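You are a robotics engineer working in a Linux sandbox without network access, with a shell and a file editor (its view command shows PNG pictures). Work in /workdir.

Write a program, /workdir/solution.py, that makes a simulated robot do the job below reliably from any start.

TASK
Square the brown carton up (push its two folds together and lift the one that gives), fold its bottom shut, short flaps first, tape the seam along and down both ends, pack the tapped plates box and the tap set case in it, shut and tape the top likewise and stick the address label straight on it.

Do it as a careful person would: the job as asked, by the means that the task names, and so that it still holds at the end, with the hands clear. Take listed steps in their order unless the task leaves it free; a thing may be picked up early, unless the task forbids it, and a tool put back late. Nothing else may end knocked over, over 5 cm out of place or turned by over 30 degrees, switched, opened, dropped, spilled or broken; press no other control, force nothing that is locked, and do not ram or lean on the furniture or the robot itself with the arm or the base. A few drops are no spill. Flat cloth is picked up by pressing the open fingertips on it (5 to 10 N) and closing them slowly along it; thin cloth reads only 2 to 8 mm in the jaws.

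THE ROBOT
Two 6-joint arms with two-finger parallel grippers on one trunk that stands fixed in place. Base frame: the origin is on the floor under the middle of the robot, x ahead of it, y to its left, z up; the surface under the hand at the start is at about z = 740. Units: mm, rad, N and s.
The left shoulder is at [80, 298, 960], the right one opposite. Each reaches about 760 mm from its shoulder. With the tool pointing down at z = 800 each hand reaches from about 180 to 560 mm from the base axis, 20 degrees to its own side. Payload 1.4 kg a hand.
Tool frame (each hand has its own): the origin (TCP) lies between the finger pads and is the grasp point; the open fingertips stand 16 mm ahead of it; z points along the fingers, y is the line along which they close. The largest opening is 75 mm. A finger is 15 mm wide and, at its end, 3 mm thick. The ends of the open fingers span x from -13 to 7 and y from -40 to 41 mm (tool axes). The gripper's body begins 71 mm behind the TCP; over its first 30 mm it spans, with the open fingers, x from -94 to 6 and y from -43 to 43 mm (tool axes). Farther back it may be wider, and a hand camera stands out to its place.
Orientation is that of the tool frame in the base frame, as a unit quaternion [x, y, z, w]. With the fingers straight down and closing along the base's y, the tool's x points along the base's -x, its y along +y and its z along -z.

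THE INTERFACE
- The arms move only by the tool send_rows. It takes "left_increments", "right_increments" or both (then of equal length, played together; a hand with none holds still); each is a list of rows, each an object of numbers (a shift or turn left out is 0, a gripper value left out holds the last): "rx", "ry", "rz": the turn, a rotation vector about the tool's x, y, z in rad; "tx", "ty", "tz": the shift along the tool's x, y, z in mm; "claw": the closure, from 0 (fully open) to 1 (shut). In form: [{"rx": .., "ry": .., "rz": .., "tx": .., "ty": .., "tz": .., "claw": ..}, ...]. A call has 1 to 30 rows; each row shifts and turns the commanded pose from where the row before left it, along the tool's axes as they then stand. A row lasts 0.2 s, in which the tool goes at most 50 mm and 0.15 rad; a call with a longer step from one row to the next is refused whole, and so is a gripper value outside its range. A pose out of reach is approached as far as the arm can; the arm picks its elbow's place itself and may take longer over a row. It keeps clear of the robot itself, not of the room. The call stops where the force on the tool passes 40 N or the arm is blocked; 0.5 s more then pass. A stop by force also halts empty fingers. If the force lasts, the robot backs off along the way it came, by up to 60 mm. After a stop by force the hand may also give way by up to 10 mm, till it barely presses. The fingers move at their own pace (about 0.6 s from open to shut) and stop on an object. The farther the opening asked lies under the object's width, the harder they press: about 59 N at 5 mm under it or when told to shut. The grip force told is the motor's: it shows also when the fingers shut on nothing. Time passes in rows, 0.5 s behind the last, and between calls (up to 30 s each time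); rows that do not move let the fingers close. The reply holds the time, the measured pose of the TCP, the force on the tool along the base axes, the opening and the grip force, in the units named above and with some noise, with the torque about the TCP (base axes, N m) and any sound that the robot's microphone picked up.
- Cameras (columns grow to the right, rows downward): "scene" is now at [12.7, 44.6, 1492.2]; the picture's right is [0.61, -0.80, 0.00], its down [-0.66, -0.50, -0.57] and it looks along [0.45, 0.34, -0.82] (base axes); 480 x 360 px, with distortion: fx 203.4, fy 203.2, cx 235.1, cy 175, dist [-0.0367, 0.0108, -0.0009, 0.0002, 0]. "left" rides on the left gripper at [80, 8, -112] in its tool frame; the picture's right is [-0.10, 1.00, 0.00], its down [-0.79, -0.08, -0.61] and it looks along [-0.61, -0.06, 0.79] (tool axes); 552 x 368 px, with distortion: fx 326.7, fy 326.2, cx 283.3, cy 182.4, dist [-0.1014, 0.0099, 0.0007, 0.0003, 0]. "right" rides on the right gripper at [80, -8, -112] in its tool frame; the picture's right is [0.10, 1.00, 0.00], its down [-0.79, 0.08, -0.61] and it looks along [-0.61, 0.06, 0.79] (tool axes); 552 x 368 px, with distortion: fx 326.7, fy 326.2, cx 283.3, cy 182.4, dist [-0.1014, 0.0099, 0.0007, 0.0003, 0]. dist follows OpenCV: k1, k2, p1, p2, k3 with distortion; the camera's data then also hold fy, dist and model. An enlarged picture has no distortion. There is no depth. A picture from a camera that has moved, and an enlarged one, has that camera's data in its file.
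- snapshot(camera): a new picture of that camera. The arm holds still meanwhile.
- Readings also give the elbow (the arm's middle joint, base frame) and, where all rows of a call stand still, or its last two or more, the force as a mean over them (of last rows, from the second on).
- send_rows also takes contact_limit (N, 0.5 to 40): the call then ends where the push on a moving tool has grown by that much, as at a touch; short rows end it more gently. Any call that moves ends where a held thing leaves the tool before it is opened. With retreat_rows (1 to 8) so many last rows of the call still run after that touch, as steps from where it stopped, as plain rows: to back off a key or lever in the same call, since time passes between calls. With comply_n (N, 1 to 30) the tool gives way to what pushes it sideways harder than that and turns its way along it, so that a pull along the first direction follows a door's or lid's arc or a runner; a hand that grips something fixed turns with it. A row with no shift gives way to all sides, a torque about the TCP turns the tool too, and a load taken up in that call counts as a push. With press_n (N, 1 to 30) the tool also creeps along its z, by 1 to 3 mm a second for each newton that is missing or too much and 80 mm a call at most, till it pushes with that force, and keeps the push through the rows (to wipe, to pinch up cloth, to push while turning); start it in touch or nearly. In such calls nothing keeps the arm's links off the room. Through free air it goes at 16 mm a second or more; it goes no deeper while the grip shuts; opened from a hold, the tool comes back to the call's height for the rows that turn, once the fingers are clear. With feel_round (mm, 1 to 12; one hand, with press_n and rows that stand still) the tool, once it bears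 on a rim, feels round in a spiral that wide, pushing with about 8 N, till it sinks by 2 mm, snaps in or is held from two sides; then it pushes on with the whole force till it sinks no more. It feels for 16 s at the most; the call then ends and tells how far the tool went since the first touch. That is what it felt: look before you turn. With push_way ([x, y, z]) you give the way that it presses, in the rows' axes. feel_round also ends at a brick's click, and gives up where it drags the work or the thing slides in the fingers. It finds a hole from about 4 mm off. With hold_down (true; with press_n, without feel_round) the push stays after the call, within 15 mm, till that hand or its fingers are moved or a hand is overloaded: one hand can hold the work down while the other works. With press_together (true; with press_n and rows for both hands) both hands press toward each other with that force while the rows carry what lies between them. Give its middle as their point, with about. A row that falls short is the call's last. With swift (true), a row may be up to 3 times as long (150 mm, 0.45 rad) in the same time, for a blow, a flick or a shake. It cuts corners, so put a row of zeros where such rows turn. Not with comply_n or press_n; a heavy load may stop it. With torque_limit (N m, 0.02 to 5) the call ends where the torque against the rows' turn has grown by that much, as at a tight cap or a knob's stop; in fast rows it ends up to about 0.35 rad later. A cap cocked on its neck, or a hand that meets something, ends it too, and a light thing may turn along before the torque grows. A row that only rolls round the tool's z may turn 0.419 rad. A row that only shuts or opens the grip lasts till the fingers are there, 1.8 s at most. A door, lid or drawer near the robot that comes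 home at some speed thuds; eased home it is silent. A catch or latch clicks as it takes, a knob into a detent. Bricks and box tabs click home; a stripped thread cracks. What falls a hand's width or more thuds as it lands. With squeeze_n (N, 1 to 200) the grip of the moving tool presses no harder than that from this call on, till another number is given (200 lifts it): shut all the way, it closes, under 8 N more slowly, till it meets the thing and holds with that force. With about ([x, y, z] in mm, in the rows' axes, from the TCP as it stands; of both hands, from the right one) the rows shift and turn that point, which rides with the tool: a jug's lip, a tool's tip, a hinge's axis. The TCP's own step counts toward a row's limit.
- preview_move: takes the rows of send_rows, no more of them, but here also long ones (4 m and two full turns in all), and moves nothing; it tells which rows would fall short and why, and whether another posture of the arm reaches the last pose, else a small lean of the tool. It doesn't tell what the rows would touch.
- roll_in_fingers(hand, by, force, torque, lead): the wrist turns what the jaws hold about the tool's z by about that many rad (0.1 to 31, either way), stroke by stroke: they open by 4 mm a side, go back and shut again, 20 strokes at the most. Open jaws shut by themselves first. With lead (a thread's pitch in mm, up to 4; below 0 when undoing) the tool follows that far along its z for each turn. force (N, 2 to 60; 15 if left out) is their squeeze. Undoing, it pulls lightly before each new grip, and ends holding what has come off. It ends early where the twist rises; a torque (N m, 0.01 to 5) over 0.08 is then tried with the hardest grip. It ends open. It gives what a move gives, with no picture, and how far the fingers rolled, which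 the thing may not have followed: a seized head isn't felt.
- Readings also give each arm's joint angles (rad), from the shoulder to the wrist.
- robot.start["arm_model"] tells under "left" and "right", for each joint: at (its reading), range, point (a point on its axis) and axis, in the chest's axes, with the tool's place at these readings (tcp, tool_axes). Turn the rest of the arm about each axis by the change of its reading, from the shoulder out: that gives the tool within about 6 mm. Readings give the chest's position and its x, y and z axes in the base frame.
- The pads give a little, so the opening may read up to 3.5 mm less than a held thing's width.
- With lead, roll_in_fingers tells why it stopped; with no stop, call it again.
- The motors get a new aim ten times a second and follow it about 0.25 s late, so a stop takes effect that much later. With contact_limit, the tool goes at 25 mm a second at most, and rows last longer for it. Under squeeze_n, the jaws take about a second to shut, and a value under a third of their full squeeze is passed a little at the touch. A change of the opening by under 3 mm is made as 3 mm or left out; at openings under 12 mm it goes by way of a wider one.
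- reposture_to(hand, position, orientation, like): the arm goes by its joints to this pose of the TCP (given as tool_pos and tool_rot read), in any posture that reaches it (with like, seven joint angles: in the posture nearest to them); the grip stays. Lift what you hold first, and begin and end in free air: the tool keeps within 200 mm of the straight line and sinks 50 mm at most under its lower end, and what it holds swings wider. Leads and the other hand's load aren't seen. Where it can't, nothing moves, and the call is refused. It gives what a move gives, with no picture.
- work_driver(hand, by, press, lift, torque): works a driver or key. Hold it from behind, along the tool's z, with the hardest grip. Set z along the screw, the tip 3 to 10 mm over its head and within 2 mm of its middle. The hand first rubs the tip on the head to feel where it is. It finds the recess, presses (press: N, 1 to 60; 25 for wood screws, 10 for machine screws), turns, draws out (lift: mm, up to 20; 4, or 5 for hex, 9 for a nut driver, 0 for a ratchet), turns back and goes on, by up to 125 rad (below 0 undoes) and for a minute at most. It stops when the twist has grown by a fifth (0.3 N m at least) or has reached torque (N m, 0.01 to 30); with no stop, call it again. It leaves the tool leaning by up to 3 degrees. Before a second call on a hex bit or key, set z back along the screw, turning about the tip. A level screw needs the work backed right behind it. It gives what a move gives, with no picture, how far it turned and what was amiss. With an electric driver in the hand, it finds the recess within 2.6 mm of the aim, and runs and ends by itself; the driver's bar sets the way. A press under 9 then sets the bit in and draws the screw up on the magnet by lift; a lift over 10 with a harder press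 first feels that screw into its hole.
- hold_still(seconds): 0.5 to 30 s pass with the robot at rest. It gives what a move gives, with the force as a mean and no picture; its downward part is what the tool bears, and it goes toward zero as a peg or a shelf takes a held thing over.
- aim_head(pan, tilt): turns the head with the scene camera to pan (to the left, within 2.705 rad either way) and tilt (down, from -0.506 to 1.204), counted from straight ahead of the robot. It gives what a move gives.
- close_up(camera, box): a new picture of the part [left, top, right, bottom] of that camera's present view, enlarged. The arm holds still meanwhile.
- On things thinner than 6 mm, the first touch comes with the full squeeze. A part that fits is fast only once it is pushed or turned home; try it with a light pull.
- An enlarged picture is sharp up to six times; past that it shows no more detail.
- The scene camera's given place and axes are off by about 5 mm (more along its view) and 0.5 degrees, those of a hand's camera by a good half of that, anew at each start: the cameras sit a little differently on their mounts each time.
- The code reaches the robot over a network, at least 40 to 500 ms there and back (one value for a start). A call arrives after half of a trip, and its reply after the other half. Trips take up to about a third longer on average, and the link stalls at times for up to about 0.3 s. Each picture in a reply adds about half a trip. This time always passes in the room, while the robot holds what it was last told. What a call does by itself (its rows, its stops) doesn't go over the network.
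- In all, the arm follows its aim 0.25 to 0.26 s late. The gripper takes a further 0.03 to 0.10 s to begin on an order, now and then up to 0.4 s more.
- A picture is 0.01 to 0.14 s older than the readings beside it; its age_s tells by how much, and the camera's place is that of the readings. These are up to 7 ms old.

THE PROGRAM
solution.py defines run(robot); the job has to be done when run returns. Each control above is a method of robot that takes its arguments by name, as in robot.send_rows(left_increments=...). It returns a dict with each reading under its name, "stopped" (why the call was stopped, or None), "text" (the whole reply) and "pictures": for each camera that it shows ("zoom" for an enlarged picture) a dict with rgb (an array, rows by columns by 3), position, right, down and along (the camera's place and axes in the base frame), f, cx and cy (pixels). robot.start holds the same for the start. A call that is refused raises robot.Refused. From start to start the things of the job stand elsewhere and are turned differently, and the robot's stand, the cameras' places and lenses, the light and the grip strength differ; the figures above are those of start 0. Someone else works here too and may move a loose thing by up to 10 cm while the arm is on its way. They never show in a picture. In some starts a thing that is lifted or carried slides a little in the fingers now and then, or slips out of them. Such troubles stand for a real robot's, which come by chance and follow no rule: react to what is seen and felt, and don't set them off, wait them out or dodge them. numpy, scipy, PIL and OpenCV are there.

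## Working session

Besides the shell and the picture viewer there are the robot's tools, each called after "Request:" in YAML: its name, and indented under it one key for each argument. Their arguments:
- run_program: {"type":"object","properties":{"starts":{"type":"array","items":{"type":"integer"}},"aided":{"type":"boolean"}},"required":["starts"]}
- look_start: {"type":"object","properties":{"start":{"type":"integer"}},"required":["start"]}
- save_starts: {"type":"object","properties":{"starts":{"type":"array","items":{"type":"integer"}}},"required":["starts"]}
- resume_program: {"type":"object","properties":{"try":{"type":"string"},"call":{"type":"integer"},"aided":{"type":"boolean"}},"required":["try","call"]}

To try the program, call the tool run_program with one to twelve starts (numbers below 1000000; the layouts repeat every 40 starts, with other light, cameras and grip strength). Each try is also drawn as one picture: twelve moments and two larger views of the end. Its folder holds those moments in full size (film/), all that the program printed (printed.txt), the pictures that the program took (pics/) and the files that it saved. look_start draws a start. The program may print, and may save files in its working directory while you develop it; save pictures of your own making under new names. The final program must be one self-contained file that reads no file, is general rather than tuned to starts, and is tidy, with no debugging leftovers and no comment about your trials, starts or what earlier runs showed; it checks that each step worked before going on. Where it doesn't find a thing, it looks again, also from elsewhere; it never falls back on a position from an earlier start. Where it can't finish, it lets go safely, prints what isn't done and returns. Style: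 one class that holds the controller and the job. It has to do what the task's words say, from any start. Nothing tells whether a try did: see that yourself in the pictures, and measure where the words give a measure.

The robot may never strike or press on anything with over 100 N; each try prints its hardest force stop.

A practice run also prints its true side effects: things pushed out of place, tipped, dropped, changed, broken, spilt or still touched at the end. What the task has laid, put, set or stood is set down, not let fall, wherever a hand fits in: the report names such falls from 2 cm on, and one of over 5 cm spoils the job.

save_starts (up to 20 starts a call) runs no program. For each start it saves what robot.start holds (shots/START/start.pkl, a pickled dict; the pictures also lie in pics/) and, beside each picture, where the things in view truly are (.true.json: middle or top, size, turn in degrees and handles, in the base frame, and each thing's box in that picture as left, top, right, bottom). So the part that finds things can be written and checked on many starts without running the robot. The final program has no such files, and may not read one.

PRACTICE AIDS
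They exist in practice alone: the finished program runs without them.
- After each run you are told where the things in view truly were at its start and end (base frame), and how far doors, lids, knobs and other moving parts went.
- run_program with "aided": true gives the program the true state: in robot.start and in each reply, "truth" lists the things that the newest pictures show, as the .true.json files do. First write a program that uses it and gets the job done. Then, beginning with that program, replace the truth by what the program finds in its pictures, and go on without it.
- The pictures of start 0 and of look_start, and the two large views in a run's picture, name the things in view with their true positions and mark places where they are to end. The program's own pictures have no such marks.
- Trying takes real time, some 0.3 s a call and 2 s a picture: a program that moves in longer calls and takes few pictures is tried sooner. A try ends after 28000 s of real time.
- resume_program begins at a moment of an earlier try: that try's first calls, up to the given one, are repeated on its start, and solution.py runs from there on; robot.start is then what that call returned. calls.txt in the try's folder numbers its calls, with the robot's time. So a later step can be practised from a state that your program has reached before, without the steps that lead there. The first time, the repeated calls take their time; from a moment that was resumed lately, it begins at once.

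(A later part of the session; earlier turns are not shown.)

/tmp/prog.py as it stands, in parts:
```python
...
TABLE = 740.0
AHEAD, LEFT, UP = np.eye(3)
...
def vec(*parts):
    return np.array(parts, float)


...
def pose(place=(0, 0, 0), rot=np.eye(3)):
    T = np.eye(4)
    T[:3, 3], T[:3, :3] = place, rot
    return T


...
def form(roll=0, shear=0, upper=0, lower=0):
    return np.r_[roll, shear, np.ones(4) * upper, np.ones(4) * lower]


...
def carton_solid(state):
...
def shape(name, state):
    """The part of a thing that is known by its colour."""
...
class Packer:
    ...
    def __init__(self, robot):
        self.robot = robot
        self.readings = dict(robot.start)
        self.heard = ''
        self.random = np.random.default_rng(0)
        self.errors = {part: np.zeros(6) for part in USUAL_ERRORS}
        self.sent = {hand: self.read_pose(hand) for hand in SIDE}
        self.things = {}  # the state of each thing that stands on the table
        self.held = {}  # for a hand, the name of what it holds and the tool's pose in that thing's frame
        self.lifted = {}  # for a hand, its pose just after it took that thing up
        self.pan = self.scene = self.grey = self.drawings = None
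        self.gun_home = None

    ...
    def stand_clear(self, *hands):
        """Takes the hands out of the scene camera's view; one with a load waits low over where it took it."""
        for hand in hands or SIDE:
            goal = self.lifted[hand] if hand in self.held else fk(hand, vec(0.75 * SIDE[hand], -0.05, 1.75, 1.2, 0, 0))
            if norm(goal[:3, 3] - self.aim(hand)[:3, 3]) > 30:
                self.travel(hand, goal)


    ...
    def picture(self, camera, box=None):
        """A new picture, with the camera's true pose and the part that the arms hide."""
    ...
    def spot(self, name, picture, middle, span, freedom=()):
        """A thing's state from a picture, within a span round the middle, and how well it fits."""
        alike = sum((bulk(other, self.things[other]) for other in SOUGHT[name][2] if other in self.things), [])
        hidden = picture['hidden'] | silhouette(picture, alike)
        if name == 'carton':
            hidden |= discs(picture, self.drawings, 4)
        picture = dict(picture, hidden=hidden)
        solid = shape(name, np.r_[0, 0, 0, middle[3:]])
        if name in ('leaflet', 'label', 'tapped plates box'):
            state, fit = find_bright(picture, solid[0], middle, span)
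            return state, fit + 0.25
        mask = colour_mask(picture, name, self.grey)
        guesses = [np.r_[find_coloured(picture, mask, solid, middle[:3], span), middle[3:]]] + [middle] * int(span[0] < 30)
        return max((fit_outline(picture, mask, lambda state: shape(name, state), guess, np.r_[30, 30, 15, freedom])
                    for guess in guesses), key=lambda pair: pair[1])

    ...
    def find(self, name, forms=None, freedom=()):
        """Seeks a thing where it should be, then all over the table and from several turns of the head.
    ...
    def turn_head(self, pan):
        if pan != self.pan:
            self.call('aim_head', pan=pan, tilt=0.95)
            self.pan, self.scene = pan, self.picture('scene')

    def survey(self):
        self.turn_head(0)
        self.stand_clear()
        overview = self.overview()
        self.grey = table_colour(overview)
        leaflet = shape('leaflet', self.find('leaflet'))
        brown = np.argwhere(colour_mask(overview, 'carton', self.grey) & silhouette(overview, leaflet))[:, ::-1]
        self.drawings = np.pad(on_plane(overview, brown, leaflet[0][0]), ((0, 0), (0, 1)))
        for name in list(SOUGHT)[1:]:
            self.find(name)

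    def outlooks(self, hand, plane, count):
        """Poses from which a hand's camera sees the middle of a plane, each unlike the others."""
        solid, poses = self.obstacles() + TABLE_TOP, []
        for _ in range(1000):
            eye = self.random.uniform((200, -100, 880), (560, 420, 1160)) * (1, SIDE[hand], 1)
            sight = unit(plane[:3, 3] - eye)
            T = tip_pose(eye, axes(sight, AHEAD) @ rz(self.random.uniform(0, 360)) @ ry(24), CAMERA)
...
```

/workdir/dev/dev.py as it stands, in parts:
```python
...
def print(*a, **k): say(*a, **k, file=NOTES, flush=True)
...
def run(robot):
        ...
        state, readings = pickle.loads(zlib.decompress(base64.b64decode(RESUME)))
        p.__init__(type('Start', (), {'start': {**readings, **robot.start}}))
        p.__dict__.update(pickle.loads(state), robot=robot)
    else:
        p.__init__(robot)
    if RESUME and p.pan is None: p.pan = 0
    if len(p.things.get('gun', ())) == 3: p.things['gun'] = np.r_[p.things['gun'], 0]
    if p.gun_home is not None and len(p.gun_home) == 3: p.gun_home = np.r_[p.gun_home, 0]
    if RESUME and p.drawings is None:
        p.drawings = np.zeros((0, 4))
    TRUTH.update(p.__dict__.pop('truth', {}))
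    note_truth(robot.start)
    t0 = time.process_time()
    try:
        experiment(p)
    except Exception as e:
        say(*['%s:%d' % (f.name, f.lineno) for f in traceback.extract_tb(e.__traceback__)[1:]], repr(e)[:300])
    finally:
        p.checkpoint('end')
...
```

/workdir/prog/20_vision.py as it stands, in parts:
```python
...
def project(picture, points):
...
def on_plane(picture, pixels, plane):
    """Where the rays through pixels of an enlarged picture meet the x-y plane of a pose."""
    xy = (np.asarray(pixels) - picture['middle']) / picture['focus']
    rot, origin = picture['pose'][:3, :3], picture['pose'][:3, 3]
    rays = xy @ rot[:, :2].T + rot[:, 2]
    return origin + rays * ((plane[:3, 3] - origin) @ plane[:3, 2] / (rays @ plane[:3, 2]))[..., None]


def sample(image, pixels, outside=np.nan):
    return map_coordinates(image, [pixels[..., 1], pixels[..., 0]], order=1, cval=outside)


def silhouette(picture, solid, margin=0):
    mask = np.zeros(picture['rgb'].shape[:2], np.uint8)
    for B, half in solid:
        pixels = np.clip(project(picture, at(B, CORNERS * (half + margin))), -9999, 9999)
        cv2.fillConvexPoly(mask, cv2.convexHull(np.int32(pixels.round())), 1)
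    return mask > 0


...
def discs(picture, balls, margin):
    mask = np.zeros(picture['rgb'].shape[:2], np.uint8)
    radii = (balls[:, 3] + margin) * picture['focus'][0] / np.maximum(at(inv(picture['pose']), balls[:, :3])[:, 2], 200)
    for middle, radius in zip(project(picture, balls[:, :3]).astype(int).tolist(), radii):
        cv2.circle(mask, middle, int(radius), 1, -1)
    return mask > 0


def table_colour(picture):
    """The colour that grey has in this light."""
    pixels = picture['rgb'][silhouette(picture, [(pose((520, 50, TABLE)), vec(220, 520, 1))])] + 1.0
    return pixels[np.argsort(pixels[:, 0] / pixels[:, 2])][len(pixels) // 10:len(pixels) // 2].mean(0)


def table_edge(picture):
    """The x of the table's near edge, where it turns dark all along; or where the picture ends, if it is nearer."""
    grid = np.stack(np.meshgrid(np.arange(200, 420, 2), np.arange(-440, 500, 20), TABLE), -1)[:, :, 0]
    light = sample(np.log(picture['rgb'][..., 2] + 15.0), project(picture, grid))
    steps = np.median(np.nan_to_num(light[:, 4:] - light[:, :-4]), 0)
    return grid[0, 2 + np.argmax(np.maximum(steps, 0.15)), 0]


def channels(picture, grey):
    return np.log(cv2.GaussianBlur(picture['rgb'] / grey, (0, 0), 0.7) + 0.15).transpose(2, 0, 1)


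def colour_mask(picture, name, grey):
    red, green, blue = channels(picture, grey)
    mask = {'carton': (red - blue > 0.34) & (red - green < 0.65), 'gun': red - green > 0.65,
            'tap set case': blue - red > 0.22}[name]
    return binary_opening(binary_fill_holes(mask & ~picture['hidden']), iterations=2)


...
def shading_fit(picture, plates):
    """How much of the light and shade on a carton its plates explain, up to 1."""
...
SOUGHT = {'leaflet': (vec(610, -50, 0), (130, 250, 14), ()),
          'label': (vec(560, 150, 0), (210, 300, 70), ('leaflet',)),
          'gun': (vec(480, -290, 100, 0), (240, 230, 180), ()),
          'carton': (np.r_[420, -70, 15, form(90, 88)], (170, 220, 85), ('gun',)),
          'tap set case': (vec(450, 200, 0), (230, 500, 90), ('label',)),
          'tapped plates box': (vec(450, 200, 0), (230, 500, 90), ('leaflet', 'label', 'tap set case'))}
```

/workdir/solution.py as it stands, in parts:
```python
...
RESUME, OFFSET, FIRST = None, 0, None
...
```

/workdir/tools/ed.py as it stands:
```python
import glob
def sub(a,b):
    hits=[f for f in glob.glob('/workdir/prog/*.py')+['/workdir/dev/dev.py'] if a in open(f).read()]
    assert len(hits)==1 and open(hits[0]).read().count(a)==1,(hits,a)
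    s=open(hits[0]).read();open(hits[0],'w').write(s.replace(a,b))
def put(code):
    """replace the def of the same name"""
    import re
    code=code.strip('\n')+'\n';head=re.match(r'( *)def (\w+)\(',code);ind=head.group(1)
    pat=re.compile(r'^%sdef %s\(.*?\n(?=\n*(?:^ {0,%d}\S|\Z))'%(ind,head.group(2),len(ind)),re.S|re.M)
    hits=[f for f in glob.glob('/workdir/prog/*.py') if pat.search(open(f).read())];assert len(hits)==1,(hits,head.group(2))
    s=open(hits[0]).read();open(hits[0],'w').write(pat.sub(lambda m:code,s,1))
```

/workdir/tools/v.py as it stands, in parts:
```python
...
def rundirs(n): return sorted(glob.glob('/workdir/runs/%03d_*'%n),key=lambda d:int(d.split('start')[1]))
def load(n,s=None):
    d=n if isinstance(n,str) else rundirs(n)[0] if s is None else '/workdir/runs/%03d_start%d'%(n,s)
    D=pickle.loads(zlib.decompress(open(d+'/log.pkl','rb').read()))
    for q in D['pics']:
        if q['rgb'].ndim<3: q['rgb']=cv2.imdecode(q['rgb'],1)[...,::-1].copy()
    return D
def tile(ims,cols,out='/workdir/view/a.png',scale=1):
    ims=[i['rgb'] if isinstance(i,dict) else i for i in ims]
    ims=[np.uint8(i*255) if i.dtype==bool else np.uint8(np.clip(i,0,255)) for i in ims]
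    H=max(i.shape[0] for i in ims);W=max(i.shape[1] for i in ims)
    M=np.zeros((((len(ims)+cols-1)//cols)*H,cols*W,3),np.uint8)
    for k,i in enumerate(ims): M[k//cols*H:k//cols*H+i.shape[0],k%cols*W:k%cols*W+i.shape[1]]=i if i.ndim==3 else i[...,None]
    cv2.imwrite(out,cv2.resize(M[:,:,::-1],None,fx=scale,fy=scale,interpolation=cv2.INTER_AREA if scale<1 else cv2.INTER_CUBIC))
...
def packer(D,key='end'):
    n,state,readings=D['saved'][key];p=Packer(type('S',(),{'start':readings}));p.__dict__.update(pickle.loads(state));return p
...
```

```bash
cd /workdir && python3 - <<'E'
exec(open('tools/ed.py').read())
put('''
def table_edge(picture):
    """The x of the table's near edge, where it turns dark along a line; or of the picture's end, if it is nearer."""
    grid = np.stack(np.meshgrid(np.arange(200, 420, 2), np.arange(-440, 500, 20), TABLE), -1)[:, :, 0]
    light = sample(np.log(picture['rgb'][..., 2] + 15.0), project(picture, grid))
    steps = np.percentile(np.nan_to_num(light[:, 4:] - light[:, :-4]), 70, axis=0)
    return grid[0, :-4, 0][steps > 0.25].max(initial=200)
''')
E
python3 - <<'E'
exec(open('tools/v.py').read())
for d in rundirs(87)+rundirs(90):
    D=load(d);n=D['saved'][1][0]
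    o=[]
    for q in [q for q in D['pics'] if q['n']<=n and D['log'][q['n']-1]['who'][-5:-3]==['survey','overview']]:
        grid = np.stack(np.meshgrid(np.arange(200, 420, 2), np.arange(-440, 500, 20), TABLE), -1)[:, :, 0]
        light = sample(np.log(q['rgb'][..., 2] + 15.0), project(q, grid))
        steps = np.percentile(np.nan_to_num(light[:, 4:] - light[:, :-4]),70, 0);k=int(table_edge(q)-200)//2
        o.append((float(table_edge(q)),float(steps[max(k-4,0):k+1].max().round(2)),float(steps[k+4:].max().round(2))))
    print(d[-2:],o)
E
```

```text
49 [(236.0, 1.46, 0.05), (246.0, 1.45, 0.04), (244.0, 1.44, 0.03)]
55 [(288.0, 1.22, 0.04), (280.0, 1.14, 0.04), (282.0, 1.29, 0.03)]
56 [(282.0, 1.98, 0.07), (288.0, 1.57, 0.06), (286.0, 1.82, 0.06)]
57 [(294.0, 0.81, 0.05), (294.0, 0.7, 0.05), (292.0, 0.58, 0.05)]
58 [(284.0, 1.15, 0.03), (288.0, 1.18, 0.03), (286.0, 1.22, 0.03)]
59 [(242.0, 1.17, 0.12), (236.0, 1.64, 0.21), (234.0, 1.67, 0.2)]
20 [(296.0, 1.15, 0.04), (290.0, 1.16, 0.03), (288.0, 1.15, 0.04)]
21 [(286.0, 1.0, 0.04), (292.0, 0.98, 0.04), (290.0, 0.95, 0.04)]
22 [(296.0, 1.25, 0.13), (290.0, 1.26, 0.14), (290.0, 1.24, 0.14)]
23 [(200.0, 0.02, 0.09), (200.0, 0.02, 0.07), (200.0, 0.02, 0.06)]
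24 [(350.0, 1.84, 0.04), (330.0, 2.01, 0.04), (328.0, 2.06, 0.05)]
25 [(342.0, 1.54, 0.02), (344.0, 1.32, 0.02), (342.0, 1.63, 0.02)]
```

```bash
cd /workdir && python3 - <<'E'
exec(open('tools/ed.py').read())
sub('steps > 0.25]','steps > 0.38]')
sub('''            hidden |= discs(picture, self.drawings, 4)
''','''            beyond_edge = [(pose((self.edge - 150, 0, TABLE)), vec(154, 900, 0))]
            hidden |= discs(picture, self.drawings, 4) | silhouette(picture, beyond_edge)
''')
sub('''        self.grey = table_colour(overview)
''','''        self.grey, self.edge = table_colour(overview), table_edge(overview)
''')
sub('self.pan = self.scene = self.grey = self.drawings = None','self.pan = self.scene = self.grey = self.edge = self.drawings = None')
E
cat >> tools/v.py <<'E'
def with_edge(D):
    p=packer(D);n=D['saved'][1][0]
    p.edge=table_edge([q for q in D['pics'] if q['n']<=n and D['log'][q['n']-1]['who'][-5:-3]==['survey','overview']][-1]);return p
I=lambda v:str(np.round(v).astype(int).tolist()).replace(', ',' ')
E
cat > tools/reg.py <<'E'
exec(open('/workdir/tools/v.py').read())
from multiprocessing import Pool
def one(d):
    D=load(d);p=with_edge(D);out=[]
    for k,q in enumerate(D['pics']):
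        if q['n']<D['saved'][1][0]-12: continue
        for name,st,fit,mid,span,fr in q.get('spots',[]):
            if name=='carton' and span[0]<30:
                p.things=q['things'];s,f=p.spot(name,q,mid,span,fr)
                out.append((d[-2:],k,q['n'],D['log'][q['n']-1]['who'][-4],st,fit,s,f,shading_fit(q,carton_solid(s)),mid))
    return out
if __name__=='__main__':
    R_=sum(Pool(2).map(one,sum((rundirs(int(a)) for a in sys.argv[1:]),[])),[]);pickle.dump(R_,open('/tmp/reg.pkl','wb'))
E
time OMP_NUM_THREADS=1 python3 tools/reg.py 87 90; python3 - <<'E'
exec(open('tools/v.py').read())
X=pickle.load(open('/tmp/reg.pkl','rb'))
for s in dict.fromkeys(x[0] for x in X):
    Y=[x for x in X if x[0]==s and x[5]>.8]
    d=np.array([(x[6]-x[4])[[0,1,2,4]] for x in Y]);df=np.array([x[7]-x[5] for x in Y])
    print(s,len(Y),abs(d).max(0),'%.2f %.2f %.2f'%(df.min(),df.mean(),df.max()))
for x in X:
    if x[0]=='25' and 110<=x[1]<=167 and x[7]>.6: print(x[1],x[3],I(x[6][:5]),'%.2f -> %.2f sh %.2f'%(x[5],x[7],x[8]))
E
```

```text
multiprocessing.pool.RemoteTraceback: 
"""
Traceback (most recent call last):
  File "/workdir/tools/reg.py", line 9, in one
    p.things=q['things'];s,f=p.spot(name,q,mid,span,fr)
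                             ~~~~~~^^^^^^^^^^^^^^^^^^^^
  File "/tmp/prog.py", line 1060, in spot
    alike = sum((bulk(other, self.things[other]) for other in SOUGHT[name][2] if other in self.things), [])
  File "/tmp/prog.py", line 1060, in <genexpr>
    alike = sum((bulk(other, self.things[other]) for other in SOUGHT[name][2] if other in self.things), [])
                 ~~~~^^^^^^^^^^^^^^^^^^^^^^^^^^^
  File "/tmp/prog.py", line 341, in bulk
    return placed(gun_frame(state), GUN_HANDLE + GUN_HEAD)
                  ~~~~~~~~~^^^^^^^
  File "/tmp/prog.py", line 317, in gun_frame
    return on_table(state, 29) @ pose(rot=rx(state[ROLL])) @ pose(-TAPE_ROLL)
                                             ~~~~~^^^^^^
IndexError: index 3 is out of bounds for axis 0 with size 3
"""

The above exception was the direct cause of the following exception:

Traceback (most recent call last):
  File "/workdir/tools/reg.py", line 13, in <module>
    R_=sum(Pool(2).map(one,sum((rundirs(int(a)) for a in sys.argv[1:]),[])),[]);pickle.dump(R_,open('/tmp/reg.pkl','wb'))
           ~~~~~~~~~~~^^^^^^^^^^^^^^^^^^^^^^^^^^^^^^^^^^^^^^^^^^^^^^^^^^^^^
IndexError: index 3 is out of bounds for axis 0 with size 3

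real	1m17.364s
user	1m46.704s
sys	0m0.645s
Traceback (most recent call last):
  File "<stdin>", line 2, in <module>
FileNotFoundError: [Errno 2] No such file or directory: '/tmp/reg.pkl'
```

```bash
cd /workdir && python3 - <<'E'
f='tools/v.py';s=open(f).read()
s=s.replace("    for q in D['pics']:\n        if q['rgb'].ndim<3","    for q in D['pics']:\n        if len(q['things'].get('gun',()))==3: q['things']['gun']=np.r_[q['things']['gun'],0]\n        if q['rgb'].ndim<3");open(f,'w').write(s)
E
time OMP_NUM_THREADS=1 python3 tools/reg.py 87 90; python3 - <<'E'
exec(open('tools/v.py').read())
X=pickle.load(open('/tmp/reg.pkl','rb'))
for s in dict.fromkeys(x[0] for x in X):
    Y=[x for x in X if x[0]==s and x[5]>.8]
    d=np.array([(x[6]-x[4])[[0,1,2,4]] for x in Y]);df=np.array([x[7]-x[5] for x in Y])
    print(s,len(Y),abs(d).max(0),'%.2f %.2f %.2f'%(df.min(),df.mean(),df.max()))
for x in X:
    if x[0]=='25' and 110<=x[1]<=167 and x[7]>.7: print(x[1],x[3],I(x[6][:5]),'%.2f -> %.2f sh %.2f'%(x[5],x[7],x[8]))
E
```

```text
49 78 [0.5 4.4 0.7 1.4] -0.02 0.00 0.05
55 74 [72.5  7.9  0.7  1.7] -0.64 0.00 0.08
56 67 [3.5 4.3 1.1 1.4] -0.04 0.03 0.11
57 86 [8.7 8.4 8.  1.6] -0.27 0.00 0.04
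58 76 [46.6  9.   1.4 28.6] -0.09 0.01 0.07
59 70 [  0.7   3.3   0.9 162.9] -0.29 -0.01 0.04
20 39 [ 1.9  4.3  1.9 46.9] -0.44 -0.00 0.06
21 81 [1.9 4.2 1.2 2. ] -0.17 0.01 0.07
22 70 [1.8 4.9 1.  1.8] -0.03 0.01 0.08
23 71 [2.6 5.1 1.  1.8] -0.04 -0.00 0.03
24 77 [15.  10.3  2.5 13.6] -0.09 -0.01 0.06
25 30 [ 2.5 14.1  0.5 11.5] -0.00 0.10 0.18
110 still_there [403 -56 -3 90 60] 0.84 -> 1.00 sh 0.56
111 closely [408 7 -3 90 -1] 0.82 -> 0.99 sh 0.69
111 closely [408 7 -3 90 -1] 0.81 -> 0.99 sh 0.69
113 closely [408 7 -3 90 0] 0.80 -> 0.98 sh 0.70
115 closely [426 10 87 90 64] 0.71 -> 0.87 sh 0.36
116 closely [466 20 86 90 90] 0.72 -> 0.79 sh 0.26
117 closely [426 10 87 90 64] 0.85 -> 0.88 sh 0.28
118 closely [464 1 88 90 86] 0.68 -> 0.78 sh 0.26
119 closely [396 -23 90 90 37] 0.50 -> 0.83 sh 0.43
119 closely [396 -23 90 90 37] 0.64 -> 0.83 sh 0.43
119 closely [396 -23 90 90 37] 0.63 -> 0.83 sh 0.43
121 closely [396 -23 91 90 37] 0.72 -> 0.83 sh 0.41
122 closely [396 -23 91 90 37] 0.57 -> 0.83 sh 0.43
123 closely [395 -23 90 90 37] 0.64 -> 0.83 sh 0.44
124 closely [455 -46 91 90 88] 0.63 -> 0.77 sh 0.25
125 closely [395 -23 91 90 37] 0.73 -> 0.83 sh 0.43
126 closely [395 -23 90 90 37] 0.64 -> 0.83 sh 0.44
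127 closely [405 -33 93 90 -1] 0.56 -> 0.77 sh 0.40
127 closely [444 -70 94 90 92] 0.48 -> 0.82 sh 0.27
127 closely [406 -33 93 90 -1] 0.56 -> 0.77 sh 0.40
129 closely [407 -33 93 90 -2] 0.53 -> 0.78 sh 0.39
130 closely [407 -26 92 90 -3] 0.43 -> 0.72 sh 0.43
131 closely [455 -56 -89 90 63] 0.50 -> 0.78 sh 0.10
132 closely [437 -69 94 90 83] 0.45 -> 0.82 sh 0.30
134 closely [438 -69 94 90 83] 0.43 -> 0.82 sh 0.29
145 closely [406 -34 -87 90 1] 0.49 -> 0.80 sh 0.39
146 closely [400 -25 2 90 24] 0.80 -> 0.98 sh 0.76
147 closely [457 -53 -88 90 62] 0.48 -> 0.78 sh 0.10
148 closely [438 -65 94 90 83] 0.65 -> 0.81 sh 0.30
149 closely [406 -34 -87 90 1] 0.50 -> 0.81 sh 0.39
150 closely [400 -25 2 90 24] 0.79 -> 0.98 sh 0.74
152 still_there [399 -24 2 90 24] 0.82 -> 0.99 sh 0.64
153 closely [399 -4 2 90 -10] 0.82 -> 0.99 sh 0.70
153 closely [440 4 2 90 161] 0.64 -> 0.72 sh 0.17
153 closely [398 20 3 90 9] 0.82 -> 0.99 sh 0.66
155 closely [398 20 3 90 9] 0.82 -> 0.98 sh 0.67
157 closely [414 9 92 90 64] 0.71 -> 0.89 sh 0.35
158 closely [414 9 92 90 64] 0.70 -> 0.88 sh 0.35
159 closely [414 9 92 90 64] 0.80 -> 0.89 sh 0.31
160 closely [453 0 93 90 95] 0.64 -> 0.79 sh 0.27
161 still_there [397 6 2 90 -3] 0.80 -> 0.98 sh 0.73
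162 closely [393 9 2 0 2] 0.68 -> 0.80 sh 0.42
162 closely [422 16 2 90 5] 0.60 -> 0.71 sh 0.33
164 closely [394 5 2 0 -1] 0.50 -> 0.79 sh 0.39
166 closely [434 -7 3 90 -25] 0.61 -> 0.80 sh 0.29
167 closely [439 7 93 90 -2] 0.79 -> 0.85 sh 0.10
real	1m50.633s
user	3m20.819s
sys	0m0.776s
```

```bash
cd /workdir && python3 - <<'E'
exec(open('tools/v.py').read())
np.set_printoptions(precision=2)
ims=[]
for d in rundirs(87)+rundirs(90):
    D=load(d);p=with_edge(D);o=[]
    for key in (2,5):
        if key not in D['saved']: continue
        n=D['saved'][key][0]+(3 if key==5 else 0)
        q=[q for q in D['pics'] if q['n']<=n and q.get('spots') and q['spots'][0][0]=='carton' and 'closely' in D['log'][q['n']-1]['who'] and max(s[2] for s in q['spots'])>.8 and abs(q['spots'][0][1][2])<70][-1]
        st=max(q['spots'],key=lambda s:s[2])[1]
        r,g,b=channels(q,p.grey);S=carton_solid(st)
        zone=silhouette(q,[(pose((p.edge-150,-200,TABLE)),vec(150,300,0))])
        fl=(r-b)[zone&~silhouette(q,S,8)&~q['hidden']];ca=(r-b)[binary_erosion(silhouette(q,S),iterations=5)]
        cz=(r-b)[binary_erosion(silhouette(q,S),iterations=3)&silhouette(q,[(pose((200,0,TABLE)),vec(145,300,0))])]
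        P=lambda v,k:np.percentile(v,k) if len(v)>20 else None
        o+=['floor',P(fl,[50,95,99.5]),'carton',P(ca,[5,50]),'near',P(cz,[2,10,50])]
        if key==2 and d[-2:] in('24','25','56','20'): ims+=[q['rgb'],(r-b)*300]
    print(d[-2:],*o)
tile(ims,4,scale=.6)
E
```

```text
49 floor [-0.    0.02  0.03] carton [0.51 0.54] near [0.46 0.48 0.63] floor None carton [0.51 0.71] near [0.52 0.56 0.72]
55 floor [0.28 0.67 0.73] carton [0.59 0.63] near [0.56 0.61 0.8 ] floor [0.19 0.63 0.7 ] carton [0.7  0.94] near [0.71 0.78 0.96]
56 floor [0.28 0.51 0.55] carton [0.53 0.58] near [0.44 0.5  0.9 ] floor [0.12 0.51 0.57] carton [0.53 0.97] near [0.49 0.59 1.  ]
57 floor [0.11 0.3  0.35] carton [0.52 0.55] near [0.45 0.52 0.62] floor [0.09 0.29 0.35] carton [0.51 0.59] near [0.51 0.55 0.73]
58 floor [0.18 0.4  0.47] carton [0.57 0.6 ] near [0.54 0.69 0.88] floor [0.1  0.41 0.46] carton [0.56 0.66] near [0.61 0.64 1.01]
59 floor [0.15 0.46 0.5 ] carton [0.49 0.53] near [0.43 0.46 0.59] floor None carton [0.48 0.8 ] near [0.4  0.54 0.81]
20 floor [0.21 0.37 0.42] carton [0.54 0.58] near [0.46 0.51 0.77] floor [0.12 0.37 0.42] carton [0.55 0.89] near [0.54 0.62 0.91]
21 floor [0.19 0.37 0.41] carton [0.47 0.52] near [0.42 0.45 0.63] floor [0.1  0.37 0.41] carton [0.48 0.54] near [0.51 0.53 0.8 ]
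22 floor [0.17 0.42 0.46] carton [0.57 0.61] near [0.59 0.69 0.86] floor [0.12 0.4  0.44] carton [0.6  0.97] near [0.64 0.68 0.99]
23 floor None carton [0.54 0.58] near [0.48 0.52 0.7 ] floor None carton [0.54 0.87] near [0.57 0.61 0.88]
24 floor [0.14 0.35 0.39] carton [0.51 0.54] near [0.42 0.54 0.63] floor [0.12 0.33 0.38] carton [0.5  0.75] near [0.53 0.56 0.77]
25 floor [0.22 0.5  0.56] carton [0.54 0.58] near [0.47 0.54 0.87]
```

View /workdir/view/a.png

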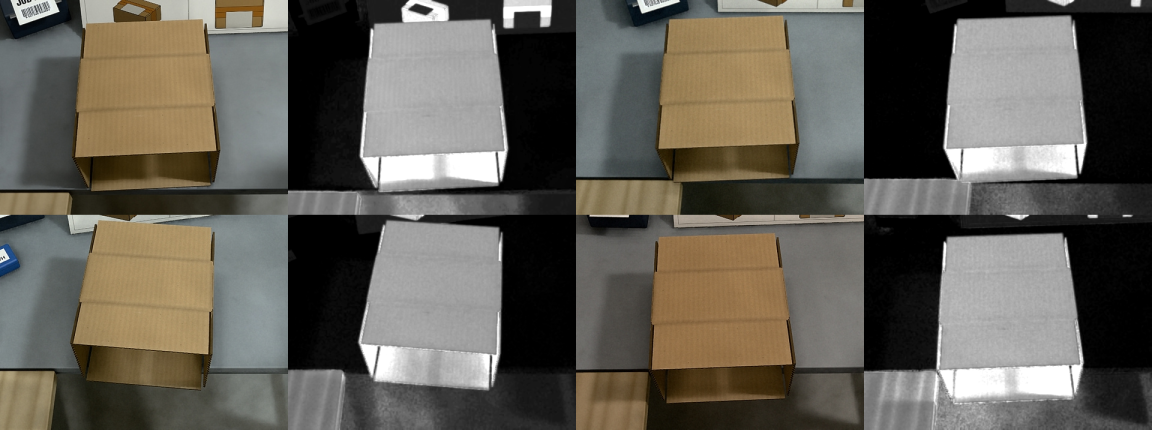

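```bash
cd /workdir && python3 - <<'E'
exec(open('tools/v.py').read())
np.set_printoptions(precision=2)
ims=[]
for d in rundirs(87)+rundirs(90):
    D=load(d);p=with_edge(D);F=[];C=[];B=[];T=[]
    for key in (1,2,5,8):
        if key not in D['saved']: continue
        n=D['saved'][key][0]+(3 if key==5 else 0)
        q=[q for q in D['pics'] if q['n']<=n and q.get('spots') and q['spots'][0][0]=='carton' and 'closely' in D['log'][q['n']-1]['who'] and max(s[2] for s in q['spots'])>.8 and abs(q['spots'][0][1][2])<70][-1]
        st=max(q['spots'],key=lambda s:s[2])[1]
        r,g,b=channels(q,p.grey);S=carton_solid(st)
        zone=silhouette(q,[(pose((p.edge-150,-200,TABLE)),vec(150,300,0))]);bench=silhouette(q,[(pose((p.edge-40,300,TABLE)),vec(30,100,0))])
        F+=list((r-g)[zone&~silhouette(q,S,8)&~q['hidden']]);B+=list((r-g)[bench&~silhouette(q,S,8)&~q['hidden']]);C.append(np.percentile((r-g)[binary_erosion(silhouette(q,S),iterations=3)&(r-b>.45)],[2,50]))
    P=lambda v,k:np.percentile(v,k) if len(v)>20 else None
    print(d[-2:],'floor',P(F,[50,95,99.5]),'bench',P(B,[5,50,95]),'carton',*C)
E
```

```text
49 floor [0.   0.02 0.03] bench None carton [0.2  0.22] [0.19 0.22] [0.18 0.26] [0.2  0.26]
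55 floor [0.06 0.15 0.16] bench [0.16 0.17 0.2 ] carton [0.21 0.23] [0.21 0.23] [0.21 0.28] [0.22 0.28]
56 floor [0.04 0.14 0.16] bench [0.15 0.16 0.18] carton [0.21 0.22] [0.19 0.23] [0.19 0.28] [0.2  0.28]
57 floor [0.03 0.05 0.06] bench [0.15 0.16 0.18] carton [0.21 0.22] [0.2  0.22] [0.19 0.23] [0.2  0.25]
58 floor [0.01 0.06 0.07] bench [0.17 0.18 0.19] carton [0.22 0.24] [0.22 0.24] [0.21 0.25] [0.21 0.29]
59 floor [0.03 0.11 0.12] bench [0.14 0.14 0.17] carton [0.2  0.21] [0.19 0.21] [0.18 0.24] [0.19 0.24]
20 floor [0.04 0.06 0.09] bench [0.16 0.17 0.19] carton [0.22 0.24] [0.2  0.24] [0.2  0.28]
21 floor [0.04 0.09 0.12] bench [0.14 0.15 0.17] carton [0.19 0.21] [0.18 0.21] [0.18 0.21] [0.18 0.25]
22 floor [0.02 0.05 0.07] bench [0.16 0.17 0.19] carton [0.22 0.24] [0.22 0.24] [0.21 0.28] [0.21 0.28]
23 floor None bench None carton [0.21 0.23] [0.2  0.23] [0.19 0.28] [0.2  0.28]
24 floor [0.05 0.08 0.09] bench [0.15 0.16 0.17] carton [0.2  0.21] [0.2  0.22] [0.19 0.26] [0.19 0.25]
25 floor [0.05 0.12 0.16] bench [0.15 0.16 0.19] carton [0.2  0.22] [0.2  0.22]
```

```bash
cd /workdir && python3 - <<'E'
exec(open('tools/ed.py').read())
sub('''            beyond_edge = [(pose((self.edge - 150, 0, TABLE)), vec(154, 900, 0))]
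            hidden |= discs(picture, self.drawings, 4) | silhouette(picture, beyond_edge)
''','''            hidden |= discs(picture, self.brown, 4)
''')
sub('self.edge = self.drawings = None','self.edge = None\n        self.brown = None  # balls on all else that has the colour of the carton')
sub("    if RESUME and p.drawings is None:\n        p.drawings = np.zeros((0, 4))\n","    if RESUME and p.brown is None: p.brown, p.edge = p.drawings, 290\n")
sub('''    mask = {'carton': (red - blue > 0.34) & (red - green < 0.65), 'gun': red - green > 0.65,
''','''    mask = {'carton': (red - blue > 0.34) & (red - green > 0.13) & (red - green < 0.65), 'gun': red - green > 0.65,
''')
put('''
    def survey(self):
        def brown(part, plane):
            pixels = np.argwhere(colour_mask(overview, 'carton', self.grey) & part)[:, ::-1]
            return np.pad(on_plane(overview, pixels, plane), ((0, 0), (0, 1)))

        self.turn_head(0)
        self.stand_clear()
        overview = self.overview()
        self.grey, self.edge = table_colour(overview), table_edge(overview)
        leaflet = shape('leaflet', self.find('leaflet'))
        self.brown = brown(silhouette(overview, leaflet), leaflet[0][0])
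        for name in list(SOUGHT)[1:]:
            self.find(name)
        table = [(pose((self.edge + 1005, 0, TABLE)), vec(1000, 2000, 0))] + carton_solid(self.things['carton'])
        self.brown = np.r_[self.brown, brown(~silhouette(overview, table, 4), pose(UP * TABLE))]
''')
f='tools/v.py';s=open(f).read()
a=s.index('def with_edge');b=s.index('I=lambda v:str(np.round(v).astype(int).tolist()).replace(\', \',\' \')\n',a)
s=s[:a]+'''def with_edge(D):
    p=packer(D);n=D['saved'][1][0]
    if p.brown is not None: return p
    o=[q for q in D['pics'] if q['n']<=n and D['log'][q['n']-1]['who'][-5:-3]==['survey','overview']][-1];p.edge=table_edge(o)
    table=[(pose((p.edge + 1005, 0, TABLE)), vec(1000, 2000, 0))] + carton_solid(packer(D,1).things['carton'])
    p.brown=np.r_[p.drawings,np.pad(on_plane(o,np.argwhere(colour_mask(o,'carton',p.grey)&~silhouette(o,table,4))[:,::-1],pose(UP*TABLE)),((0,0),(0,1)))];return p
'''+s[b:];open(f,'w').write(s)
E
cat > tools/reg2.py <<'E'
exec(open('tools/v.py').read())
X=pickle.load(open('/tmp/reg.pkl','rb'))
for s in dict.fromkeys(x[0] for x in X):
    Y=[x for x in X if x[0]==s and x[5]>.8 and x[5]>=max(y[5] for y in X if y[:2]==x[:2]) and abs(x[4][2])<75]
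    d=np.array([(x[6]-x[4])[[0,1,2,4]] for x in Y]);df=np.array([x[7]-x[5] for x in Y])
    print(s,len(Y),abs(d).max(0),d.mean(0),'%.2f %.2f %.2f'%(df.min(),df.mean(),df.max()),'min %.2f'%min(x[7] for x in Y if x[3]=='closely'))
for x in X:
    if x[0]=='25' and 110<=x[1]<=167 and x[7]>.7: print(x[1],x[3],I(x[6][:5]),'%.2f -> %.2f sh %.2f'%(x[5],x[7],x[8]))
E
OMP_NUM_THREADS=1 python3 tools/reg.py 87 90; python3 tools/reg2.py
```

```text
49 69 [0.7 4.4 0.7 1.8] [-0.  -0.1  0.  -0.1] -0.01 0.00 0.05 min 0.85
55 63 [2.2 5.4 0.8 4.4] [0.3 0.1 0.  0.1] -0.08 0.01 0.08 min 0.84
56 59 [1.6 4.4 1.4 1.8] [ 0.1 -0.1  0.  -0. ] -0.06 0.02 0.11 min 0.83
57 77 [1.3 4.6 0.6 1.2] [ 0.1 -0.1 -0.   0. ] -0.06 -0.00 0.03 min 0.82
58 66 [0.7 4.4 0.7 3.3] [ 0.2 -0.   0.  -0.1] -0.07 0.01 0.08 min 0.85
59 60 [0.6 5.1 0.7 3.6] [ 0.2 -0.1  0.   0. ] -0.07 -0.00 0.02 min 0.80
20 35 [0.7 4.5 0.6 1.2] [ 0.3  0.1 -0.1  0. ] -0.03 0.01 0.06 min 0.77
21 71 [1.2 4.9 1.2 5. ] [ 0.2  0.2 -0.   0.1] -0.18 0.00 0.07 min 0.79
22 63 [1.2 5.1 0.7 1.9] [ 0.2 -0.4  0.  -0.1] -0.03 0.00 0.07 min 0.84
23 64 [1.5 5.  0.8 1.8] [ 0.1 -0.   0.   0.1] -0.03 -0.00 0.02 min 0.85
24 65 [0.5 2.5 1.6 2.8] [ 0.1 -0.1 -0.1 -0. ] -0.04 0.00 0.06 min 0.85
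25 25 [0.7 1.6 0.3 1.1] [-0.2  0.1  0.1  0. ] -0.00 0.08 0.17 min 0.95
110 still_there [402 -56 -3 90 60] 0.84 -> 0.99 sh 0.55
111 closely [407 9 -3 90 0] 0.82 -> 0.96 sh 0.69
111 closely [407 7 -3 90 0] 0.81 -> 0.98 sh 0.69
113 closely [407 8 -3 90 1] 0.80 -> 0.95 sh 0.67
114 closely [453 9 87 90 63] 0.40 -> 0.83 sh 0.22
115 closely [459 2 88 90 84] 0.71 -> 0.79 sh 0.28
116 closely [458 2 88 90 83] 0.72 -> 0.79 sh 0.28
117 closely [427 10 87 90 64] 0.85 -> 0.87 sh 0.28
118 closely [422 11 86 90 62] 0.68 -> 0.77 sh 0.37
119 closely [455 -7 89 90 97] 0.50 -> 0.71 sh 0.34
119 closely [456 -44 93 90 99] 0.64 -> 0.72 sh 0.35
119 closely [403 -16 91 90 11] 0.63 -> 0.76 sh 0.40
121 closely [456 -44 93 90 99] 0.72 -> 0.71 sh 0.35
123 closely [455 -8 89 90 99] 0.64 -> 0.71 sh 0.37
124 closely [456 -46 91 90 96] 0.63 -> 0.71 sh 0.30
134 closely [398 -23 3 90 23] 0.43 -> 0.98 sh 0.75
146 closely [399 -24 3 90 23] 0.80 -> 0.95 sh 0.76
148 closely [450 -65 94 90 109] 0.65 -> 0.73 sh 0.43
150 closely [399 -23 3 90 23] 0.79 -> 0.94 sh 0.74
152 still_there [399 -23 3 90 24] 0.82 -> 0.99 sh 0.63
153 closely [397 6 2 90 -2] 0.82 -> 0.95 sh 0.66
153 closely [396 13 3 90 198] 0.64 -> 0.70 sh 0.54
153 closely [397 6 2 90 -2] 0.82 -> 0.98 sh 0.65
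155 closely [397 6 3 90 -2] 0.82 -> 0.99 sh 0.66
157 closely [450 19 92 90 88] 0.71 -> 0.79 sh 0.27
158 closely [449 19 92 90 85] 0.70 -> 0.81 sh 0.27
159 closely [451 0 93 90 89] 0.80 -> 0.79 sh 0.25
160 closely [416 8 93 90 65] 0.64 -> 0.75 sh 0.35
161 still_there [397 5 2 90 -3] 0.80 -> 0.98 sh 0.72
162 closely [395 7 2 0 0] 0.68 -> 0.81 sh 0.38
167 closely [432 7 92 90 5] 0.79 -> 0.84 sh 0.10
```

```bash
cd /workdir && python3 - <<'E'
exec(open('tools/v.py').read())
X=pickle.load(open('/tmp/reg.pkl','rb'))
for x in X:
    if x[0] in('21','22') and x[5]>.8 and (abs(x[6][1]-x[4][1])>3 or x[7]<x[5]-.07): print(x[:4],I(x[4]),I(x[6][:5]),'%.2f %.2f'%(x[5],x[7]))
D=load(90,25);p=with_edge(D);print(len(p.brown))
for k in (112,120,128,163,170):
    q=D['pics'][k];p.things=q['things'];o=[]
    for name,st,fit,mid,span,fr in q['spots']:
        if k==170: mid=np.r_[mid[:3],form()]
        s,f=p.spot(name,q,mid,span,fr);o.append('%s %.2f'%(I(s[:5]),f))
    print(k,*o)
E
```

```text
('21', 96, 218, 'closely') [395 70 8 90 0 0 0 0 0 0 0 0 0] [394 76 8 90 5] 0.91 0.90
('21', 96, 218, 'closely') [395 70 8 90 0 0 0 0 0 0 0 0 0] [394 75 8 90 5] 0.91 0.93
('21', 100, 239, 'closely') [390 -2 -2 0 0 0 0 0 0 0 0 0 0] [390 2 -4 0 2] 0.87 0.87
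('21', 139, 416, 'closely') [365 0 -1 0 1 90 90 90 90 0 0 0 0] [365 4 -2 0 3] 0.88 0.89
('21', 143, 420, 'closely') [365 1 -2 0 1 90 90 90 90 0 0 0 0] [365 4 -2 0 1] 0.89 0.86
('21', 193, 640, 'closely') [405 -41 54 0 0 90 90 90 90 90 90 90 90] [406 -41 54 0 0] 0.96 0.79
('21', 198, 655, 'closely') [405 -41 54 0 0 90 90 90 90 90 90 90 90] [406 -41 54 0 0] 0.96 0.80
('22', 89, 216, 'closely') [389 4 -1 0 2 0 0 0 0 0 0 0 0] [389 -1 -1 0 0] 0.87 0.86
('22', 91, 218, 'closely') [388 3 -1 0 1 0 0 0 0 0 0 0 0] [389 -1 -1 0 0] 0.87 0.86
('22', 122, 397, 'closely') [413 1 -5 0 2 0 0 0 0 90 90 90 90] [413 -3 -5 0 1] 0.86 0.86
('22', 124, 399, 'closely') [413 2 -5 0 2 0 0 0 0 90 90 90 90] [413 -3 -5 0 1] 0.87 0.86
14501
112 [406 7 -3 90 0] 0.92 [391 -4 88 90 0] 0.63 [456 21 -92 90 88] 0.70 [460 21 86 90 88] 0.74 [424 12 -65 90 40] 0.40 [406 5 83 90 40] 0.65
120 [466 -34 -91 90 63] 0.65 [450 -35 92 90 63] 0.62 [456 -42 -87 90 88] 0.69 [455 -45 91 90 88] 0.74 [419 -23 -90 90 40] 0.62 [396 -24 91 90 40] 0.65
128 [435 -40 -88 90 37] 0.50 [397 -13 4 90 37] 0.69 [450 -29 -69 90 88] 0.49 [449 -55 88 90 88] 0.52 [441 -41 -88 90 40] 0.51 [397 -12 3 90 40] 0.69
163 [396 5 3 0 0] 0.76 [411 10 74 0 0] 0.51 [438 7 2 90 -3] 0.68 [438 7 97 90 -3] 0.66
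170 [383 -161 5 0 0] 0.70 [383 -161 5 0 0] 0.70
```

```bash
cd /workdir && python3 - <<'E'
exec(open('tools/v.py').read())
D=load(90,21);p=with_edge(D);ims=[]
for k in (193,198):
    q=D['pics'][k];r,g,b=channels(q,p.grey);ims+=[q['rgb'],colour_mask(q,'carton',p.grey),(r-g)*800]
tile(ims,3,scale=.7)
D=load(90,25);p=with_edge(D)
for k in (112,120,128,163,170):
    q=D['pics'][k];p.things=q['things'];o=[]
    for rest in ([form()] if k>160 else [form(90,40),form(90,0)]):
      mid,span,_=SOUGHT['carton']
      for side in (-.75,-.25,.25,.75):
        s,f=p.spot('carton',q,np.r_[mid[:3]+UP*span*side,rest],vec(1,1,.25)*span,(0,30));o.append('%s %.2f'%(I(s[:5]),f))
    print(k,*o)
E
```

```text
112 [454 3 -93 90 127] 0.79 [406 9 -3 90 1] 0.90 [459 20 86 90 83] 0.80 [459 20 86 90 83] 0.80 [409 -4 -93 90 -15] 0.72 [406 9 -3 90 1] 0.90 [406 9 -3 90 1] 0.90 [409 -4 87 90 15] 0.72
120 [455 -45 -90 90 94] 0.70 [403 -12 0 90 15] 0.97 [410 -21 66 90 56] 0.47 [402 -16 91 90 11] 0.76 [402 -16 -89 90 -11] 0.76 [403 -11 0 90 15] 0.96 [403 -11 0 90 15] 0.96 [402 -16 91 90 11] 0.76
128 [452 -60 -89 90 73] 0.65 [399 -23 3 90 23] 0.97 [399 -22 3 90 24] 0.97 [395 -19 54 90 49] 0.45 [395 -34 -87 90 -8] 0.74 [399 -22 3 90 24] 0.97 [398 -23 3 90 23] 0.97 [395 -34 93 90 8] 0.74
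163 [394 21 -69 0 0] 0.41 [396 5 3 0 1] 0.79 [396 5 3 0 1] 0.79 [424 7 73 0 12] 0.54
170 [402 -170 -71 0 -2] 0.54 [375 -163 10 0 -7] 0.85 [375 -163 10 0 -7] 0.85 [408 -196 87 0 11] 0.48
```

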